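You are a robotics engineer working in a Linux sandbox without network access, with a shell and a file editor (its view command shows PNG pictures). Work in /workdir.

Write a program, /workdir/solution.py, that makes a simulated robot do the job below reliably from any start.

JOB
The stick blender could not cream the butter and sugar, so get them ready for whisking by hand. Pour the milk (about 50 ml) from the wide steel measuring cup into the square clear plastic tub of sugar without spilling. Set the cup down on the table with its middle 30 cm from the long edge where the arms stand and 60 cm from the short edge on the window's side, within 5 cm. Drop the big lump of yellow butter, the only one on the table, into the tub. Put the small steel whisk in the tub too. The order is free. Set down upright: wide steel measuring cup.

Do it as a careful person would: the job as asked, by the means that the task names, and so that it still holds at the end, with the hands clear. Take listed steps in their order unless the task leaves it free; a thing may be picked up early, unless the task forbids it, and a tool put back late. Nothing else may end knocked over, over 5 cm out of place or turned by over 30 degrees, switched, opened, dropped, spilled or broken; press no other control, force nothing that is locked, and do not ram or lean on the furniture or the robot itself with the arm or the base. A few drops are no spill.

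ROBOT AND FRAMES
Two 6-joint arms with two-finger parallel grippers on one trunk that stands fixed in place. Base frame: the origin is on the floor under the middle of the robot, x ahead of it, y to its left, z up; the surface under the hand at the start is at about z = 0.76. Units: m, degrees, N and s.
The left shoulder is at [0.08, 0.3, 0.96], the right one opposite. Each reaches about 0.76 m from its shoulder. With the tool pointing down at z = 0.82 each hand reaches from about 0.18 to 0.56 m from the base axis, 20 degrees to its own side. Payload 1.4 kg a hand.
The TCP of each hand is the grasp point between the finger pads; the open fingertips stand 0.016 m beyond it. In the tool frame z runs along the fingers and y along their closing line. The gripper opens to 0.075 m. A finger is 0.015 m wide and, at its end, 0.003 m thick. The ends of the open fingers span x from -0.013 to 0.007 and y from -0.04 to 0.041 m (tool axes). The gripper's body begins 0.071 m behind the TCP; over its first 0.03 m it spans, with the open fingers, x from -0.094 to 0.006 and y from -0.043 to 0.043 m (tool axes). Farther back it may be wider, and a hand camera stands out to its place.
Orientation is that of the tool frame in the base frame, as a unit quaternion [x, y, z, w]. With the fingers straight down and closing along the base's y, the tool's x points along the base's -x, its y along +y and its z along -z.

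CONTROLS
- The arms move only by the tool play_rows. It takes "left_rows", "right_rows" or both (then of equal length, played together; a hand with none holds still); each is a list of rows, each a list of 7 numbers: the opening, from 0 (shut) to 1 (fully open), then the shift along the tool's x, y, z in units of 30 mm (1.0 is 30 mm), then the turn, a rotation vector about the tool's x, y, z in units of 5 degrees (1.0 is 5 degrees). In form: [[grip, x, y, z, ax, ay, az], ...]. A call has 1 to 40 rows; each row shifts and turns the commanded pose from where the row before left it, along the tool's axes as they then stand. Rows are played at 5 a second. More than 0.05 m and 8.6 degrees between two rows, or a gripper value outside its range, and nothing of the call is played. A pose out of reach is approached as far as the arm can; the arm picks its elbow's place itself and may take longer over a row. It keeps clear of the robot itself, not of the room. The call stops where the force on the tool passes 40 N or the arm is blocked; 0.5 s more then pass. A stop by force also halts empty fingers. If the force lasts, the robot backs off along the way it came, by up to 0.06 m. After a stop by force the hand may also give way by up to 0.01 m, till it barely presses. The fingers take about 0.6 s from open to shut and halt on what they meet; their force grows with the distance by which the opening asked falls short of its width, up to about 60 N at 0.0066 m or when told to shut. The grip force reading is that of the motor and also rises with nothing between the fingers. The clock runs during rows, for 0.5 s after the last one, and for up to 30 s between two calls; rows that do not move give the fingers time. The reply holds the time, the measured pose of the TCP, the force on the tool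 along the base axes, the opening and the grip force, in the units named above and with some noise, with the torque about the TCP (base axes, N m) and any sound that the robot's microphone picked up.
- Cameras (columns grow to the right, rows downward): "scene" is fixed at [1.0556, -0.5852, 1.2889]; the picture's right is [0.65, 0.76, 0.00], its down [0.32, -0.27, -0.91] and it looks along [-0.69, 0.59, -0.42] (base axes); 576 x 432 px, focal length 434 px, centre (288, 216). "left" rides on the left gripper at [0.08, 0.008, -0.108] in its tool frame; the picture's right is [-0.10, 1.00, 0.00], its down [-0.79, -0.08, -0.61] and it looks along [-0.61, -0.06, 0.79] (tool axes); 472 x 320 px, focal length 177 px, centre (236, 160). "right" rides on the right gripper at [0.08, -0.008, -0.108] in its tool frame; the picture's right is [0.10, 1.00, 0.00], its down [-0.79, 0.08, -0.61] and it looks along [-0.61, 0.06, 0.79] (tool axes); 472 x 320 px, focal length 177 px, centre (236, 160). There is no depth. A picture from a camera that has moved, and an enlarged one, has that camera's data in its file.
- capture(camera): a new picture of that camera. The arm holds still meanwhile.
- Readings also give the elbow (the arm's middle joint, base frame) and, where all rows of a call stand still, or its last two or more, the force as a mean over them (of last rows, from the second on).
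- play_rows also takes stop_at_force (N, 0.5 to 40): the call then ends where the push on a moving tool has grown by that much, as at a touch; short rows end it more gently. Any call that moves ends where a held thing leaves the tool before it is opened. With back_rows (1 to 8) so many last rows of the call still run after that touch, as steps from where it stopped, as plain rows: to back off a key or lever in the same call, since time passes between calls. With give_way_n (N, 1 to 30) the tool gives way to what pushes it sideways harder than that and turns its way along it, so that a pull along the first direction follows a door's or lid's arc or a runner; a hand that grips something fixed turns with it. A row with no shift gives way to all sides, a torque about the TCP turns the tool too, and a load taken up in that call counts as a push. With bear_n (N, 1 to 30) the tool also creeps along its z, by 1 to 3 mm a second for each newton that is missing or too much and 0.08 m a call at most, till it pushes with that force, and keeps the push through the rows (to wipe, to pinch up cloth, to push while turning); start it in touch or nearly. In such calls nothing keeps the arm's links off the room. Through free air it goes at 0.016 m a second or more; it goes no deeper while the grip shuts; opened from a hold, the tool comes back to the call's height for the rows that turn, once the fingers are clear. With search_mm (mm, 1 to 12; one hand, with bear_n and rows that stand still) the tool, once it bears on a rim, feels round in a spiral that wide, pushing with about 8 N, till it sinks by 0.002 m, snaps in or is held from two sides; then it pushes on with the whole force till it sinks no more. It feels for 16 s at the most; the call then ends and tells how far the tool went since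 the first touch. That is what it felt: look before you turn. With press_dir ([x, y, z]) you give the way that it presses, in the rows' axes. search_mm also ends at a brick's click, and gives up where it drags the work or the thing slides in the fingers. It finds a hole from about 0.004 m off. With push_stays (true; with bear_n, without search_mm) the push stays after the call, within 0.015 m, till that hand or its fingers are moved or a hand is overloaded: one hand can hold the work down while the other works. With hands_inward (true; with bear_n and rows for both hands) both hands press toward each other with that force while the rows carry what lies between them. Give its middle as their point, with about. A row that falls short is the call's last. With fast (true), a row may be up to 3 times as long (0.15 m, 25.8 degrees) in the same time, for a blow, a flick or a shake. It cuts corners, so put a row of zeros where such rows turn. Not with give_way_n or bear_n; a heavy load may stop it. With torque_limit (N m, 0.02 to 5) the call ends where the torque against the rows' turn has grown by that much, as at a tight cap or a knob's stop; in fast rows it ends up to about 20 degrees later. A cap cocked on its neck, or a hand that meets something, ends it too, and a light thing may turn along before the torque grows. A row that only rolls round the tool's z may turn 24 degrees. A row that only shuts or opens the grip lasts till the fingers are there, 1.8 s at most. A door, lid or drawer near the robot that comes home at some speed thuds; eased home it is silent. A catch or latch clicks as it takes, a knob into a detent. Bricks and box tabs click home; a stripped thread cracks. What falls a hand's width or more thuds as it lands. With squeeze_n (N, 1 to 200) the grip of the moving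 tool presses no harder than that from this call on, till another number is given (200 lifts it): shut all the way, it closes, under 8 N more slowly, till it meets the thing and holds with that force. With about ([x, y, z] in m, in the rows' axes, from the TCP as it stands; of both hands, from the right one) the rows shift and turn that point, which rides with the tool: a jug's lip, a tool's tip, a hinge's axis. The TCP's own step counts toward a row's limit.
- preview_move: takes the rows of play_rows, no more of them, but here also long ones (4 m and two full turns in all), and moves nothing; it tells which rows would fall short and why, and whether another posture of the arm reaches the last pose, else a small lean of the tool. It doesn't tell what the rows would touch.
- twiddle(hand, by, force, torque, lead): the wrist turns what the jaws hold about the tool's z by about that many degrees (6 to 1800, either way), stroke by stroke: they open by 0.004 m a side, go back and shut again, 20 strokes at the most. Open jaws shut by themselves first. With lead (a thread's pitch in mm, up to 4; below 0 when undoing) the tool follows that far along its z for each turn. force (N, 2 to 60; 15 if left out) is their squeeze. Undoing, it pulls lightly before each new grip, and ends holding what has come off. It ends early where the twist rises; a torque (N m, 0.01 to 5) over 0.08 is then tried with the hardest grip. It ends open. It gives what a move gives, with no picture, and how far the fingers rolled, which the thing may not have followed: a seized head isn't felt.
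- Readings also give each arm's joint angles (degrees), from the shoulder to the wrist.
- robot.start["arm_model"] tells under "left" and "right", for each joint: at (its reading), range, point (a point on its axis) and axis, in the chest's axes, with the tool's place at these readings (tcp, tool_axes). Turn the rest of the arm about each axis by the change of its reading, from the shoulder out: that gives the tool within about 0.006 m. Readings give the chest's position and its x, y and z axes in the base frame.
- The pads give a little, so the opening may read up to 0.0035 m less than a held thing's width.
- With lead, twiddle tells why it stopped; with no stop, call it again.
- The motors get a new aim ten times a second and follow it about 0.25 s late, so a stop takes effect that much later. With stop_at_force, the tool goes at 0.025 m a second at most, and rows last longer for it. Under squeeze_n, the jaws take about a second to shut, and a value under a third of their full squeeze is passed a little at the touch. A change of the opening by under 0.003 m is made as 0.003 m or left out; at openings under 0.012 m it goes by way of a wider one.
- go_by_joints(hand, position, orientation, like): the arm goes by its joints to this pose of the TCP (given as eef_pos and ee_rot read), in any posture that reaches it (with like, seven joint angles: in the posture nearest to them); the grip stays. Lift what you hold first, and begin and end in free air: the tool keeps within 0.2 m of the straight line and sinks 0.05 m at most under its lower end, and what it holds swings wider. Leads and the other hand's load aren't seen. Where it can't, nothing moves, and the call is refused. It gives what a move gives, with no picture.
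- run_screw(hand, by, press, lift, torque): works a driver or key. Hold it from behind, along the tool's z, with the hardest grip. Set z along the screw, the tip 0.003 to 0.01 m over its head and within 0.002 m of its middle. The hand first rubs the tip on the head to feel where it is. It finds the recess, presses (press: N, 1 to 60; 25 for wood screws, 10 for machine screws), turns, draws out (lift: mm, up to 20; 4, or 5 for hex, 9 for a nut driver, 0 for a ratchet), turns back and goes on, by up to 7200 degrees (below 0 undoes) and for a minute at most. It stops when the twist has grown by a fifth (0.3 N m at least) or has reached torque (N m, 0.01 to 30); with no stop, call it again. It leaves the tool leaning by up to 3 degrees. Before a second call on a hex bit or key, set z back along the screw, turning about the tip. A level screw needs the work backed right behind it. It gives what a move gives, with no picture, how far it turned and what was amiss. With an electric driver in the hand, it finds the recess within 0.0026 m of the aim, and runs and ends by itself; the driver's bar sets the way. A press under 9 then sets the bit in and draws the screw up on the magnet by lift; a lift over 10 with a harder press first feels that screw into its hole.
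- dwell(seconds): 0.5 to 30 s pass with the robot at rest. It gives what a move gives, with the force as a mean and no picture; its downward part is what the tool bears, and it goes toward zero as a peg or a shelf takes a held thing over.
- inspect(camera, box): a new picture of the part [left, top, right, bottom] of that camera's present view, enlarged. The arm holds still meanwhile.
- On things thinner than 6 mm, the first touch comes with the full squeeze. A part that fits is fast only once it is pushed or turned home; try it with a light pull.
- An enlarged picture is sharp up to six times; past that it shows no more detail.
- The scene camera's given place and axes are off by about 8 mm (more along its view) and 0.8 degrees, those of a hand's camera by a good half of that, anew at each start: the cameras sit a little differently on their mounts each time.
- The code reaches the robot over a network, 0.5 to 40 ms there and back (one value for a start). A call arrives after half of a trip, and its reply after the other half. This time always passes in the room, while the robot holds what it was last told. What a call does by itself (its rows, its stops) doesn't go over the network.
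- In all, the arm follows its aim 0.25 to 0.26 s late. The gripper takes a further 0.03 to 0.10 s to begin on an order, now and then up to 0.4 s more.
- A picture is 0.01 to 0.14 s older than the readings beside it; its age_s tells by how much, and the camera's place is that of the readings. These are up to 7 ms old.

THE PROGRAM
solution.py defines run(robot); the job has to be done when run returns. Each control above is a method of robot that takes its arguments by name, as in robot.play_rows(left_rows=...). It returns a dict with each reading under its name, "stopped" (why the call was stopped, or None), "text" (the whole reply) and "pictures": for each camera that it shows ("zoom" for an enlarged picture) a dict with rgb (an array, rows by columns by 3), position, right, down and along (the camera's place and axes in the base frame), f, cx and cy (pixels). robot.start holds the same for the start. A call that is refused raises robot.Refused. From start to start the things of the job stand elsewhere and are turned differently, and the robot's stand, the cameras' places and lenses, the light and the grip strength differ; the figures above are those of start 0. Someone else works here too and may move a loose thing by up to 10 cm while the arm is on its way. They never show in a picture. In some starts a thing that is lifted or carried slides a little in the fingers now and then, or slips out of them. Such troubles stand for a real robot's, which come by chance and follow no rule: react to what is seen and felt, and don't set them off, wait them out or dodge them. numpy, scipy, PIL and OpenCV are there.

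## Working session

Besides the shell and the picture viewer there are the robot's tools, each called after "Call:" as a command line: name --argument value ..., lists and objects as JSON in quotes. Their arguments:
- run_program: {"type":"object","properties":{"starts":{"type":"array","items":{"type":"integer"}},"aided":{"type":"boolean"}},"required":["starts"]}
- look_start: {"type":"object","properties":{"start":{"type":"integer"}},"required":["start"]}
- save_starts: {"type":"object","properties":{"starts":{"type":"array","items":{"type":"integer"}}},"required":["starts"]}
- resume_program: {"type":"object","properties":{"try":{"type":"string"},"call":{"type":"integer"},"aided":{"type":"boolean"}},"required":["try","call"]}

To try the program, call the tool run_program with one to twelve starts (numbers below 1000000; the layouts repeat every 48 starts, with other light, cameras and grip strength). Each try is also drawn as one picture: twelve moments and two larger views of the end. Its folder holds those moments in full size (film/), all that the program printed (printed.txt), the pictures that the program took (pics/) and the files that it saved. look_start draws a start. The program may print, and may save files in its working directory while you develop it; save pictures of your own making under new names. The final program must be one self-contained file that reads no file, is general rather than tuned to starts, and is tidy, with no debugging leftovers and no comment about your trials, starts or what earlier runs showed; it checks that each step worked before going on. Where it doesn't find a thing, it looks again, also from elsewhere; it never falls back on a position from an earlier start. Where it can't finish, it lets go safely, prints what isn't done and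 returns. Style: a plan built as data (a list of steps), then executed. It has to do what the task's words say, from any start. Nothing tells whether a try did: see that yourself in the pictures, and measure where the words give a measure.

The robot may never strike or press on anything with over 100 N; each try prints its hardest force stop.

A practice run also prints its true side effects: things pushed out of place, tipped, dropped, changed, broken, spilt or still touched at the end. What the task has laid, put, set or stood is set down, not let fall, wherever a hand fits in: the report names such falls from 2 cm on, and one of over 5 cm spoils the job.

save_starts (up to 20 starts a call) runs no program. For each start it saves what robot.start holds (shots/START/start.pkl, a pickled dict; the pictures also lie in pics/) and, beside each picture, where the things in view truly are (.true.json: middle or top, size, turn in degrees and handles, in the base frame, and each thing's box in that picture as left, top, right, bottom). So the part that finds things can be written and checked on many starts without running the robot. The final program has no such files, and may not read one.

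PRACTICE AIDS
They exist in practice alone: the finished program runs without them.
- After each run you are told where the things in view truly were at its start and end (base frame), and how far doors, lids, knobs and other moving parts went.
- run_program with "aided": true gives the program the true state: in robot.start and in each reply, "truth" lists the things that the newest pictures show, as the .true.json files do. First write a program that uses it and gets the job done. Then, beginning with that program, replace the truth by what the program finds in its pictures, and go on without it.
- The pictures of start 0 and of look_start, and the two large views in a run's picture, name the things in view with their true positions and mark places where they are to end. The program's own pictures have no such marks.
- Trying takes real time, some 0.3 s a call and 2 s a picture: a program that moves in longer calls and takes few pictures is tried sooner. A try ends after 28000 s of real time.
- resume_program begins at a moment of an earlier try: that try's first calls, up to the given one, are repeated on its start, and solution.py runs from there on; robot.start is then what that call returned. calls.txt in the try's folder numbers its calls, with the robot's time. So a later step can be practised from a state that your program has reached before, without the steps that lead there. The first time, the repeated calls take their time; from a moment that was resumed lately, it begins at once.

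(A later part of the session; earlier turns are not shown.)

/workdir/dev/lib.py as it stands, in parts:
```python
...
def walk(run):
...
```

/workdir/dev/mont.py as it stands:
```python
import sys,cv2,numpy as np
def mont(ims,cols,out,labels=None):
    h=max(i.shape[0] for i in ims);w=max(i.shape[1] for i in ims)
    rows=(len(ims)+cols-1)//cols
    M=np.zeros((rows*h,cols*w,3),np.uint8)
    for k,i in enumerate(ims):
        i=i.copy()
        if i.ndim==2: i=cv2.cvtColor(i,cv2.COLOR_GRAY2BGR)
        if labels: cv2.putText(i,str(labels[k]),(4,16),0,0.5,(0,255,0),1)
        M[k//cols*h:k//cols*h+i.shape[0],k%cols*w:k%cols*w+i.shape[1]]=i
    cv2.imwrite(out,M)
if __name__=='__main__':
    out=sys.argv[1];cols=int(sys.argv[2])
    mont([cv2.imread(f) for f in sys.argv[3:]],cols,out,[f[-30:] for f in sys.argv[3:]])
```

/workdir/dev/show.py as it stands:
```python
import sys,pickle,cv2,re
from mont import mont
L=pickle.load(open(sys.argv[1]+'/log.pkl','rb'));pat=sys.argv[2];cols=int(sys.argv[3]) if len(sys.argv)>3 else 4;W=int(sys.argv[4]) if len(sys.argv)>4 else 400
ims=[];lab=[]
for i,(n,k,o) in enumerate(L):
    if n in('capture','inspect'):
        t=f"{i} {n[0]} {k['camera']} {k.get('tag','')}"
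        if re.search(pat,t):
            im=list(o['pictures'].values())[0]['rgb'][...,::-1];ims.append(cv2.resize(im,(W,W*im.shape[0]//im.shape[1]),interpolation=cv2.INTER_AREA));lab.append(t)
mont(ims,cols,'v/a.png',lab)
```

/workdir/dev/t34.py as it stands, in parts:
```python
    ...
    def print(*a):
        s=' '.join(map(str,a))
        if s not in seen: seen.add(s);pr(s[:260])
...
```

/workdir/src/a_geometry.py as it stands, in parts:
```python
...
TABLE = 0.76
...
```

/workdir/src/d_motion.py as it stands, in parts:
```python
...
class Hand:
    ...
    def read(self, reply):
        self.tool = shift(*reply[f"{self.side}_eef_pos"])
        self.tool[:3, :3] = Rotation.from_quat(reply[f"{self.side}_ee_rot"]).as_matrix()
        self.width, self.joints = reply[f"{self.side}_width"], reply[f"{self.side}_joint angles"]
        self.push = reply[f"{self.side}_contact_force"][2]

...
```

```bash
cd /workdir && dmesg 2>/dev/null | grep -i 'out of memory' | tail -3 | cut -c1-160; cat > dev/t46.py <<'EOF'
exec(open('dev/lib.py').read())
def show(run,pat):
    for i,n,k,o,S in walk(run):
        if n=='play_rows' and re.match(pat,k['tag']):
            s='left' if 'left_rows' in k else 'right';b=S['T']['butter']
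            print(i,k['tag'][:14],len(k[s+'_rows']),'g',round(k[s+'_rows'][-1][0],2),k.get('squeeze_n',''),'z',round((S['tool'][s][2,3]-TABLE)*1000),'w',o[s+'_width'],'gf',o[s+'_grasp_force'],'F',o[s+'_contact_force'],'b',b['centre'],b['tilt'],b['size'], [x for x in b if x not in('name','centre','tilt','size','yaw','box')] if i%50==0 else '')
show('runs/012_start19','grasp butter|drop_butter|insert_whisk|lower whisk|let_go - insert')
EOF
python3 dev/t46.py | cut -c1-170; python3 dev/show.py runs/012_start22 '^(26[0-9]) ' 3 472
```

```text
103 grasp butter t 3 g 0.88  z 61 w 0.066 gf 0.1 F [0.5, -0.8, 2.2] b [0.33, -0.171, 0.789] 0 [0.037, 0.055, 0.058] 
104 grasp butter t 3 g 0.88  z 58 w 0.066 gf 0.1 F [-0.6, -0.4, 2.0] b [0.33, -0.171, 0.789] 0 [0.037, 0.055, 0.058] 
105 grasp butter t 8 g 0.88  z 22 w 0.066 gf 0.1 F [0.0, -0.2, 2.3] b [0.33, -0.171, 0.789] 0 [0.037, 0.055, 0.058] 
106 grasp butter t 2 g 0.0 6 z 20 w 0.0336 gf 12.5 F [-2.3, -0.3, 0.4] b [0.329, -0.17, 0.789] 0 [0.037, 0.055, 0.058] 
107 grasp butter t 10 g 0.0  z 58 w 0.0316 gf 7.2 F [0.1, -0.1, -3.4] b [0.327, -0.171, 0.826] 1 [0.037, 0.055, 0.058] 
109 drop_butter - 18 g 0.0  z 200 w 0.0312 gf 6.5 F [-4.6, 0.2, -1.4] b [0.584, -0.244, 0.968] 33 [0.037, 0.055, 0.058] 
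111 drop_butter - 5 g 0.0  z 158 w 0.0312 gf 5.8 F [3.5, 1.2, 2.0] b [0.587, -0.244, 0.925] 33 [0.037, 0.055, 0.058] 
113 drop_butter - 2 g 0.75  z 158 w 0.0564 gf 0.0 F [1.9, 0.7, 0.5] b [0.6, -0.257, 0.805] 23 [0.037, 0.055, 0.058] 
114 drop_butter - 5 g 0.75  z 201 w 0.0564 gf 0.1 F [-7.7, -1.3, -1.8] b [0.6, -0.258, 0.805] 24 [0.037, 0.055, 0.058] 
206 insert_whisk - 35 g 0.0  z 368 w 0.016 gf 59.5 F [-5.8, -0.3, -2.7] b [0.6, -0.267, 0.799] 47 [0.037, 0.055, 0.058] 
207 insert_whisk - 4 g 0.0  z 379 w 0.016 gf 58.7 F [-4.8, -1.2, -2.8] b [0.6, -0.267, 0.799] 47 [0.037, 0.055, 0.058] 
208 insert_whisk - 3 g 0.0  z 377 w 0.016 gf 59.3 F [2.6, 0.7, 0.9] b [0.6, -0.267, 0.799] 47 [0.037, 0.055, 0.058] 
210 insert_whisk - 12 g 0.0  z 247 w 0.016 gf 59.1 F [-1.4, -0.4, 1.6] b [0.6, -0.267, 0.799] 47 [0.037, 0.055, 0.058] 
212 lower whisk in 7 g 0.0  z 222 w 0.016 gf 59.1 F [0.3, -0.1, 1.8] b [0.6, -0.267, 0.799] 47 [0.037, 0.055, 0.058] 
213 lower whisk in 2 g 0.0  z 214 w 0.016 gf 58.9 F [0.7, 0.1, 3.6] b [0.6, -0.267, 0.799] 47 [0.037, 0.055, 0.058] 
214 lower whisk in 2 g 0.0  z 207 w 0.016 gf 58.9 F [-0.4, 0.2, 2.4] b [0.6, -0.267, 0.799] 46 [0.037, 0.055, 0.058] 
215 lower whisk in 2 g 0.0  z 204 w 0.016 gf 58.7 F [-0.8, 0.4, 1.6] b [0.6, -0.266, 0.798] 41 [0.037, 0.055, 0.058] 
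216 lower whisk in 2 g 0.0  z 199 w 0.016 gf 59.0 F [-0.4, 0.8, 3.0] b [0.6, -0.266, 0.798] 37 [0.037, 0.055, 0.058] 
217 lower whisk in 2 g 0.0  z 193 w 0.016 gf 58.6 F [-0.6, -0.2, 2.4] b [0.6, -0.268, 0.798] 39 [0.037, 0.055, 0.058] 
218 lower whisk in 2 g 0.0  z 189 w 0.016 gf 58.9 F [2.1, 1.2, 2.3] b [0.601, -0.268, 0.798] 37 [0.037, 0.055, 0.058] 
219 lower whisk in 1 g 0.0  z 188 w 0.016 gf 58.6 F [0.8, -0.1, -1.5] b [0.6, -0.268, 0.798] 37 [0.037, 0.055, 0.058] 
220 let_go - inser 2 g 0.53  z 188 w 0.04 gf 0.1 F [1.1, 0.6, 0.5] b [0.599, -0.268, 0.798] 41 [0.037, 0.055, 0.058] 
221 let_go - inser 5 g 0.53  z 192 w 0.04 gf 0.1 F [4.1, 0.5, -1.6] b [0.599, -0.268, 0.798] 41 [0.037, 0.055, 0.058] 
222 insert_whisk - 16 g 0.53  z 376 w 0.04 gf 0.1 F [-5.1, 0.4, -2.0] b [0.599, -0.268, 0.798] 41 [0.037, 0.055, 0.058] 
```

View /workdir/v/a.png

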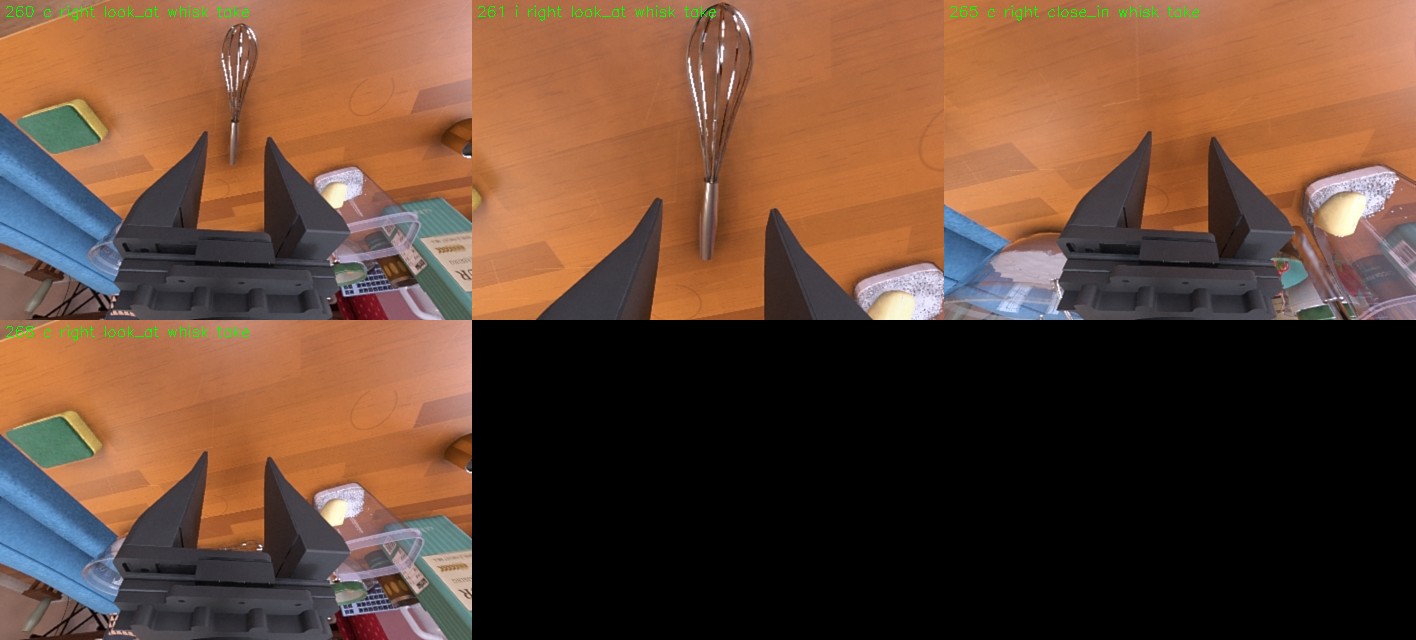

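```bash
cd /workdir; ls; wc -l src/*.py; cat dev/build.sh; free -m
```

```text
__pycache__
dev
pics
runs
shots
solution.py
src
start0
v
  209 src/a_geometry.py
  402 src/b_seeing.py
  317 src/c_planning.py
   97 src/d_motion.py
  534 src/e_job.py
 1559 total
cd /workdir; cat src/*.py > solution.py; [ "$1" = log ] && cat dev/logger.py >> solution.py; python3 -m py_compile solution.py; wc -l solution.py
               total        used        free      shared  buff/cache   available
Mem:            3984         360        2989          13         863        3624
Swap:              0           0           0
```

```bash
cd /workdir; cat src/e_job.py
```

```text
# ---------------------------------------------------------------- the job

GOAL_FROM_CORNER = np.array([0.30, -0.60])
SQUEEZE = {"butter": 6, "cup": 55, "whisk": 55}
GRIP_WIDTHS = {"butter": (0.022, 0.068), "cup": (0.008, 0.066), "whisk": (0.008, 0.024)}
FULL_GRIP_ON_SLEEVE = 0.0155
ANYWHERE = on_table(0.5, 0.0), 0.7

# Where a hand looks from: x, y to its own side, z, azimuth to its own side, lean.
LOOKOUTS = [(0.28, 0.2, 1.0, 0, 4), (0.44, 0.16, 1.07, -10, 24)]
WINDOW_LOOKOUT = shift(0.36, 0.52, 1.05) @ pointing(25, 20)
OTHER_LOOKOUTS = [(0.33, 0.06, 1.02, -35, 14), (0.48, 0.33, 1.02, -35, 30), (0.36, 0.42, 1.0, 10, 8)]

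Held = namedtuple("Held", "name hand pose opening")


def lookouts(side, table):
    sign = OUTWARD[side]
    return [shift(x, sign * y, z) @ pointing(sign * azimuth, lean) for x, y, z, azimuth, lean in table] + [PARK[side]]


def consensus(sightings, doubted):
    """The pose on which most cameras agree, from (camera, sighting) pairs, and whether they leave little doubt."""
    cameras = np.array([camera for camera, _ in sightings])
    poses = np.array([grounded(seen) for _, seen in sightings])
    ranges = np.array([np.linalg.norm(seen.eye - place_of(seen.pose)) for _, seen in sightings])
    merits = np.array([seen.score - 0.9 * seen.look.least for _, seen in sightings]) ** 2
    for place in doubted:
        merits[np.linalg.norm(place_of(poses) - place, axis=-1) < 0.05] /= 8
    agree = np.linalg.norm(place_of(poses)[:, None] - place_of(poses), axis=-1) < 0.08
    group = agree[np.argmax(agree @ merits)]
    weights = group * np.sqrt(merits) / np.where(cameras == "scene", 0.4, ranges) ** 2
    weights /= np.sqrt((1.0 * group) @ (cameras[:, None] == cameras)).clip(1)
    yaw = yaw_of(poses[np.argmax(group * merits / ranges)])
    return on_table(*np.average(place_of(poses), 0, weights)[:2], yaw), group.sum() > 1 and group @ merits > 0.1


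class Job:
    def __init__(self, robot):
        self.robot = robot
        self.hands = {side: Hand(robot, side) for side in SIDES}
        self.eyes = Eyes(robot, self.hands)
        self.room = Room()
        self.held = None
        self.tub_seen = {}
        self.doubted = {name: [] for name in LOOKS}
        self.dry_sugar = None
        self.poured = False

    # ---- getting about

    def go(self, hand, tool):
        load = load_of(self.held.name, self.held.pose) if self.held and self.held.hand is hand else None
        if max(gap(hand.aim, tool)) > 1e-3:
            way = free_way(self.room, hand.side, hand.aim, tool, max(hand.width, hand.opening), load=load)
            hand.move(way, BRISK if load is None else STEADY)

    def carry_level(self, end):
        name, hand, pose, _ = self.held
        ease, way = best_level_way(self.room, name, hand.side, pose, hand.aim @ inverse(pose), end)
        if ease <= -0.1:
            raise Trouble(f"no level way for the {name}")
        hand.move(way, GENTLE)

    def park(self, *sides):
        for side in sides or SIDES:
            if not (self.held and self.held.hand.side == side):
                self.go(self.hands[side], PARK[side])

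    def look_down_on(self, side, point, distance):
        """A picture of a point from above, or None where the hand can't get there."""
        tool = vantage(self.room, side, point, distance)
        if tool is None:
            return None
        self.park(OTHER[side])
        self.go(self.hands[side], tool)
        return self.eyes.view(side)

    # ---- finding

    def find(self, names):
        """Looks for things from several places, and from more while one is in doubt; returns the hands' views."""
        sightings, sure, views = {name: [] for name in names}, dict.fromkeys(names, False), []
        found = {name: pose for name, pose in self.room.things.items() if name not in names}

        def look_for_all(camera):
            view = self.eyes.view(camera)
            for name in names:
                seen = self.eyes.sight(camera, view, name, *ANYWHERE, tub=found.get("tub"))
                if seen:
                    sightings[name].append((camera, seen))
                    found[name], sure[name] = consensus(sightings[name], self.doubted[name])
            return view

        for table in (LOOKOUTS, OTHER_LOOKOUTS):
            for side in sorted(SIDES, key=lambda side: -gap(self.hands[side].aim, PARK[side])[0]):
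                for tool in lookouts(side, table):
                    self.go(self.hands[side], tool)
                    views.append(look_for_all(side))
            look_for_all("scene")
            if all(sure.values()):
                break
        self.room.things.update(found)
        return views

    def survey(self):
        room, views = self.room, self.find(list(LOOKS))
        if "tub" not in room.things:
            raise Trouble("the tub was not found")
        for camera in ("scene", *SIDES):
            seen = self.eyes.sight(camera, self.eyes.view(camera), "tub", room.things["tub"], 0.055)
            if seen and (camera == "scene" or seen.score > 0.65):
                self.tub_seen[camera] = seen
        self.go(self.hands["left"], WINDOW_LOOKOUT)
        views.append(self.eyes.view("left"))
        backs = [table_edge(view, (0.42, view.eye[1]), (-1, 0), 0.3, 0.4) for view in views]
        backs = [back for back in backs if back is not None]
        side = table_edge(views[-1], (0.5, 0.5), (0, 1), 0.45, 0.35)
        if not backs or side is None:
            raise Trouble("the table's edges were not found")
        room.edge = -np.median(backs)
        room.clutter = Clutter(views, room)
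        room.goal = np.array([room.edge, side]) + GOAL_FROM_CORNER

    def measure_corner(self):
        """Takes the table's corner again from close by, where the camera's aim matters least."""
        x, y = self.room.goal - GOAL_FROM_CORNER
        view = self.look_down_on("left", np.array([x + 0.02, y - 0.02, TABLE]), 0.19)
        if view:
            back = table_edge(view, (x + 0.05, y - 0.1), (-1, 0), 0.1, 0.16)
            side = table_edge(view, (x + 0.12, y - 0.05), (0, 1), 0.1, 0.2)
            self.room.goal = np.array([x if back is None else (x - back) / 2, y if side is None else side]) + GOAL_FROM_CORNER

    def watchers(self):
        """The cameras that stand where they stood when they first saw the tub."""
        return [camera for camera in self.tub_seen if camera == "scene" or gap(self.hands[camera].aim, PARK[camera])[0] < 1e-3]

    def follow_tub(self):
        """Keeps the tub's pose up to date; returns whether it has moved."""
        steps, angles = [], []
        for camera in self.watchers():
            known, view = self.tub_seen[camera], self.eyes.view(camera)
            before = grounded(known)
            stayed = max([fit.score for fit in search(view, known.look, before, 0.007, 8, 1) if same_place(fit, known)], default=0)
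            if stayed > 0.85 * known.score:
                return False
            seen = self.eyes.sight(camera, view, "tub", before, 0.14)
            if seen and seen.score > max(stayed + 0.05, 0.62 * known.score if camera == "scene" else 0.65):
                if same_place(seen, known):
                    return False
                steps.append(place_of(grounded(seen)) - place_of(before))
                angles.append(wrap(yaw_of(seen.pose) - yaw_of(before), 90))
        if steps:
            agree = np.linalg.norm(steps - steps[0], axis=-1) < 0.04
            self.move_tub(np.average(steps, 0, agree), angles[0])
        return bool(steps)

    def move_tub(self, step, angle):
        def moved(pose):
            return shift(*step) @ pose @ turn("z", angle)

        self.room.things["tub"] = moved(self.room.things["tub"])
        self.tub_seen = {camera: seen._replace(pose=moved(grounded(seen))) for camera, seen in self.tub_seen.items()}
        self.room.butter_in_tub = None

    def require_tub_in_place(self):
        if self.follow_tub():
            raise Trouble("the tub has been moved")

    def views_of_tub(self):
        """For each camera that has it in sight, an enlarged picture of the tub and its place there."""
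        self.follow_tub()
        views = {}
        for camera in self.watchers():
            known = self.tub_seen[camera]
            view = self.eyes.enlarge(camera, self.eyes.view(camera), place_of(known.pose) + [0, 0, 0.11], 0.15)
            fits = search(view, known.look, known.pose, 0.007, 8, 1)
            if fits and fits[0].score > 0.6 * known.score:
                views[camera] = view, place_of(fits[0].pose)
        return views

    # ---- taking and setting down

    def take(self, name, use):
        """Ends with the thing held in a way that serves its use."""
        checked = None
        for _ in range(8):
            if self.held:
                side, pose = self.held.hand.side, self.held.pose
                if self.held.name == name and use_ease(self.room, use, side, pose) > ENOUGH / 4:
                    return
                self.put_aside()
            if name not in self.room.things:
                self.find([name])
            if name not in self.room.things:
                raise Trouble(f"the {name} was not found")
            grip = plan_grip(self.room, name, use, ENOUGH) or plan_grip(self.room, name, use, ENOUGH / 4)
            if grip is None:
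                self.make_room(name)
                continue
            hand = self.hands[grip.side]
            self.park(OTHER[grip.side])
            seen = self.look_at(hand, name, grip.hold)
            if seen is None:
                continue
            thing = self.close_in(hand, name, grip.hold, seen, checked is not None and gap(checked, seen.pose)[0] < 0.01)
            checked = seen.pose
            if thing is not None and self.grasp(hand, name, grip.hold, thing):
                if grip.relay is None:
                    return
                self.set_down(grip.relay)
        raise Trouble(f"the {name} could not be taken")

    def make_room(self, name):
        """Where no grasp is to be had: moves the whisk off if it lies in the way, or else looks again."""
        things = self.room.things
        if name != "whisk" and "whisk" in things and not stands_free(self.room, "whisk", things["whisk"]):
            self.take("whisk", None)
            self.put_aside()
            return
        before = things[name]
        self.doubted[name].append(place_of(before))
        self.find([name])
        if gap(before, things[name])[0] < 0.03 and not self.room.clutter.leave_out(self.room):
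            raise Trouble(f"no hand can take the {name} where it is")

    def look_at(self, hand, name, hold):
        """Sights a thing with the hand turned as for the grasp; None if the grasp has to be planned anew."""
        hand.opening = hold.opening
        for _ in range(3):
            expected = self.room.things[name]
            self.go(hand, look_pose(name, expected, hold.pose))
            seen = self.eyes.sight(hand.side, self.eyes.view(hand.side), name, expected, 0.17)
            if seen is None:
                self.doubted[name].append(place_of(self.room.things.pop(name)))
                return None
            if not self.can_grasp(hand, name, hold, seen.pose):
                return None
            distance, angle = gap(expected, self.room.things[name])
            if distance < 0.03 and angle < 15:
                return seen
        return None

    def can_grasp(self, hand, name, hold, thing):
        """Notes where a thing has been seen; returns whether the hold can be had there."""
        self.room.things[name] = lying(thing)
        return grasp_ease(self.room, hand.side, name, lying(thing)[None], hold)[0] > 0

    def close_in(self, hand, name, hold, seen, trusted):
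        """Sights the thing again from just before the grasp; returns its pose, or None if it has gone."""
        start, thing = hand.aim, grounded(seen) if name == "whisk" else seen.pose
        near = thing @ hold.pose @ shift(z=-0.045)
        hand.move([near], STEADY)
        hand.settle(near)
        view = self.eyes.view(hand.side)
        fit = next(iter(search(view, seen.look, thing, 0.015, 6, 3)), seen._replace(score=0))
        rivals = [rival.score for rival in search(view, seen.look, thing, 0.13) if gap(rival.pose, fit.pose)[0] > 0.03]
        stayed = fit.score > max(0.65 * seen.score, max(rivals, default=0) - 0.03) and gap(fit.pose, thing)[0] < 0.03
        if stayed:
            thing = grounded(fit) if name == "whisk" else fit.pose
        if trusted or stayed and self.can_grasp(hand, name, hold, thing):
            return thing
        hand.move([start], STEADY)
        return None

    def grasp(self, hand, name, hold, thing):
        """Grasps and lifts a thing; returns whether it is in the hand."""
        tool, feel = thing @ hold.pose, 0.012 * (name == "whisk")
        hand.move([tool @ shift(z=-0.035)], GENTLE)
        hand.settle(tool @ shift(z=-0.035))
        lag = shift(*(place_of(hand.aim) - place_of(hand.tool)))
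        if not hand.follow([shift(z=feel / 2) @ lag @ tool], CREEP, stop_at_force=15):
            if feel:
                hand.touch_down(tool[2, 3] - feel)
            else:
                with suppress(Trouble):
                    hand.settle(tool, within=0.004, stop_at_force=15)
        hand.set_fingers(0, squeeze_n=SQUEEZE[name])
        if name == "cup" and hand.width < FULL_GRIP_ON_SLEEVE:
            hand.set_fingers(hold.opening)
            tool = shift(z=-0.009) @ tool
            hand.follow([shift(z=-0.009) @ hand.aim], CREEP, stop_at_force=15)
            hand.set_fingers(0)
        least, most = GRIP_WIDTHS[name]
        if least < hand.width < most and gap(hand.tool, tool)[0] < 0.025:
            low = hand.tool
            self.held = Held(name, hand, inverse(lying(thing)) @ low, hold.opening)
            if not hand.follow([shift(z=LIFT[name]) @ low], CREEP) and hand.width > least:
                del self.room.things[name]
                return True
            if hand.width > least:
                hand.touch_down(low[2, 3])
        self.let_go(hand, hold.opening)
        return False

    def let_go(self, hand, opening, back=0.07):
        hand.set_fingers(opening)
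        self.held = None
        hand.follow([hand.aim @ shift(z=-back)], GENTLE)

    def lower(self, tool, doubt):
        """Lowers the held thing till it bears, which is due at a tool pose, give or take the doubt."""
        name, hand = self.held[:2]
        lag = place_of(hand.aim) - place_of(hand.tool)
        hand.move([shift(lag[0], lag[1], doubt) @ tool], CREEP)
        hand.touch_down(tool[2, 3] - 0.015)
        if hand.width < GRIP_WIDTHS[name][0]:
            raise Trouble(f"the {name} slipped out")

    def set_down(self, spot):
        name, hand, pose, opening = self.held
        above = shift(z=LIFT[name] - 0.008) @ spot
        if name == "cup" or is_level(hand.aim @ inverse(pose)):
            self.carry_level(above)
        else:
            self.go(hand, above @ pose)
        hand.settle(above @ pose, within=0.004)
        self.lower(spot @ pose, 0.008)
        self.room.things[name] = spot
        self.let_go(hand, opening)

    def put_aside(self):
        """Sets the held thing down on the nearest free spot."""
        name, hand, pose, opening = self.held
        now = hand.aim @ inverse(pose)
        spots = free_spots(self.room, name, lying(now))
        ease = grasp_ease(self.room, hand.side, name, spots, Hold(pose, 1, opening, False))
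        effort = np.linalg.norm(place_of(spots) - place_of(now), axis=-1) + np.abs(wrap(yaw_of(spots) - yaw_of(now))) / 1000
        for spot in spots[[k for k in np.argsort(effort - np.minimum(ease, 0.6)) if ease[k] > 0][:40]]:
            if not is_level(now) or best_level_way(self.room, name, hand.side, pose, now, spot)[0] > ENOUGH / 4:
                return self.set_down(spot)
        raise Trouble(f"there is no room to set the {name} down")

    def recover(self):
        """After a mishap: if the held thing is gone, the hand opens and the thing is looked for anew."""
        if self.held:
            name, hand = self.held[:2]
            hand.set_fingers(0)
            if hand.width < GRIP_WIDTHS[name][0]:
                hand.set_fingers(self.held.opening)
                self.held = None
                hand.follow([shift(z=0.05) @ hand.aim], GENTLE)

    # ---- at the tub

    def choose(self, use):
        self.follow_tub()
        ease, *choice = USES[use](self.room, self.held.hand.side, self.held.pose)
        if ease <= 0:
            raise Trouble(f"the {self.held.name} can't be brought to the tub in this hold")
        return choice

    def drop_butter(self):
        hand = self.held.hand
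        tool, = self.choose("drop")
        self.go(hand, shift(z=0.04) @ tool)
        self.require_tub_in_place()
        hand.move([tool], GENTLE)
        hand.settle(tool, within=0.004)
        self.require_tub_in_place()
        hand.set_fingers(min(hand.width + 0.025, FULL_OPENING))
        self.held = None
        hand.move([shift(z=0.04) @ tool], GENTLE)
        self.park()

    def pour_milk(self):
        _, hand, pose, _ = self.held
        handle, lip = self.choose("pour")
        self.dry_sugar = self.dry_sugar or self.sugar_whiteness()
        tub = self.room.things["tub"]
        rise = rise_over(self.room, hand.side, "cup", pour_poses(tub, handle, lip, 0) @ pose)

        def tilted(tilt):
            return shift(z=np.interp(tilt, [0, 40], [rise, 0])) @ pour_poses(tub, handle, lip, tilt) @ pose

        self.carry_level(tilted(0) @ inverse(pose))
        hand.settle(tilted(0), within=0.004)
        self.require_tub_in_place()
        tilt = 0
        try:
            for further in (15, 50, 85, FULL_TILT):
                lag = shift(*(place_of(hand.aim) - place_of(tilted(tilt))))
                hand.move(lag @ tilted(np.linspace(tilt, further, 8)), CREEP)
                tilt = further
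                hand.settle(tilted(tilt), within=0.008)
            self.robot.dwell(seconds=3)
            self.poured = True
        finally:
            hand.follow(tilted(np.linspace(tilt, 0, 20)), STEADY)

    def stand_cup(self):
        ease, spot = best_stand(self.room, self.held.hand.side, self.held.pose)
        if ease <= 0:
            raise Trouble("the cup can't be brought to its place in this hold")
        self.set_down(spot)

    def insert_whisk(self):
        _, hand, pose, _ = self.held
        tool, = self.choose("insert")
        above = shift(z=rise_over(self.room, hand.side, "whisk", tool)) @ tool
        self.go(hand, above)
        hand.settle(above, within=0.004)
        self.require_tub_in_place()
        try:
            hand.move([shift(z=0.06) @ tool], GENTLE)
            hand.settle(shift(z=0.06) @ tool, within=0.004)
            self.require_tub_in_place()
            self.lower(tool, 0.035)
        except Trouble:
            hand.follow([above], GENTLE)
            raise
        self.let_go(hand, 0.04, 0.035)
        hand.follow([shift(z=0.05) @ hand.aim, above], GENTLE)
        self.room.things["whisk in the tub"] = self.room.things["tub"]
        self.park()

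    # ---- checks

    def knows_the_table(self):
        return self.room.goal is not None and bool(self.tub_seen)

    def butter_is_in_tub(self):
        """Whether the cameras agree on a yellow spot low in the tub."""
        x, y, z = mesh(np.arange(-0.03, 0.031, 0.005), np.arange(-0.03, 0.031, 0.005), [0.035, 0.045])
        spots = np.c_[x, y, z]
        shown = [view.at(view.cue("yellow", 2), place + spots) for view, place in self.views_of_tub().values()]
        if not shown:
            return False
        evidence = np.mean(shown, 0)
        if evidence.max() < 0.6:
            return False
        self.room.butter_in_tub = place_of(self.room.things["tub"]) + np.average(spots, 0, evidence ** 6)
        return True

    def sugar_whiteness(self):
        """For each camera, how bright the sugar is beside the table round the tub."""
        sugar = np.concatenate([rounded_square(0.04, z, 40)[0] for z in (0.006, 0.012, 0.02)])
        table = rounded_square(0.08, 0, 80)[0]
        return {camera: np.percentile(view.at(view.rgb[..., 1], place + sugar), 60)
                / (np.median(view.at(view.rgb[..., 1], place + table)) + 1)
                for camera, (view, place) in self.views_of_tub().items()}

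    def milk_is_in_tub(self):
        """Milk turns the sugar white."""
        if not self.poured:
            return False
        now = self.sugar_whiteness()
        return any(now[camera] > 1.08 * dry for camera, dry in self.dry_sugar.items() if camera in now)

    def cup_is_at_goal(self):
        if self.held and self.held.name == "cup":
            return False
        goal = on_table(*self.room.goal)
        for side in SIDES:
            view = self.look_down_on(side, place_of(goal) + [0, 0, CUP_HEIGHT], 0.26)
            seen = view and self.eyes.sight(side, view, "cup", goal, 0.15)
            if seen:
                cup = self.room.things["cup"] = lying(seen.pose)
                return gap(cup @ shift(x=0.01), goal)[0] < 0.04
        return False

    def whisk_is_in_tub(self):
        """Whether the cameras agree on a whisk that stands in the tub and leans on its rim."""
        x, y, z, azimuth, lean = mesh(*[np.arange(-0.024, 0.025, 0.008)] * 2, [0.04, 0.06, 0.08],
                                      np.arange(0, 360, 10), np.arange(10, 46, 5))
        poses = shift(x, y, z) @ turn("z", azimuth) @ turn("y", 94.4 - lean) @ shift(*-WHISK_BULB)
        scores = [agreement(view, LEANING_WHISK, shift(*place) @ poses, 0.003) for view, place in self.views_of_tub().values()]
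        if scores and np.mean(scores, 0).max() > LEANING_WHISK.least:
            return True
        self.room.things.pop("whisk in the tub", None)
        return False

    def hands_are_clear(self):
        return self.held is None and all(gap(hand.tool, PARK[side])[0] < 0.05 for side, hand in self.hands.items())

    def clear_hands(self):
        if self.held:
            self.put_aside()
        self.park()


# ---------------------------------------------------------------- the plan

Step = namedtuple("Step", "what actions check vital", defaults=[False])
PLAN = [
    Step("find the things and the table's edges",
         [(Job.survey,), (Job.measure_corner,)], Job.knows_the_table, vital=True),
    Step("drop the butter into the tub",
         [(Job.take, "butter", "drop"), (Job.drop_butter,)], Job.butter_is_in_tub),
    Step("pour the milk into the tub",
         [(Job.take, "cup", "pour"), (Job.pour_milk,)], Job.milk_is_in_tub),
    Step("set the cup down at its place",
         [(Job.take, "cup", "stand"), (Job.stand_cup,)], Job.cup_is_at_goal),
    Step("put the whisk into the tub",
         [(Job.take, "whisk", "insert"), (Job.insert_whisk,)], Job.whisk_is_in_tub),
    Step("take the hands clear",
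         [(Job.clear_hands,)], Job.hands_are_clear),
]
ATTEMPTS = 4


def carry_out(job, step):
    """Does a step till its check holds; returns whether it does."""
    for _ in range(ATTEMPTS):
        try:
            try:
                for action, *arguments in step.actions:
                    action(job, *arguments)
            except Trouble as trouble:
                print(f"{step.what}: {trouble}")
                job.recover()
                if job.held:
                    continue
                job.park()
            if step.check(job):
                return True
        except Trouble as trouble:
            print(f"{step.what}: {trouble}")
    return False


def run(robot):
    job, undone = Job(robot), []
    for index, step in enumerate(PLAN):
        if not carry_out(job, step):
            undone += PLAN[index:] if step.vital else [step]
            if step.vital:
                break
    for step in undone:
        print(f"Not done: {step.what}")
    if not undone:
        print("All done.")
```

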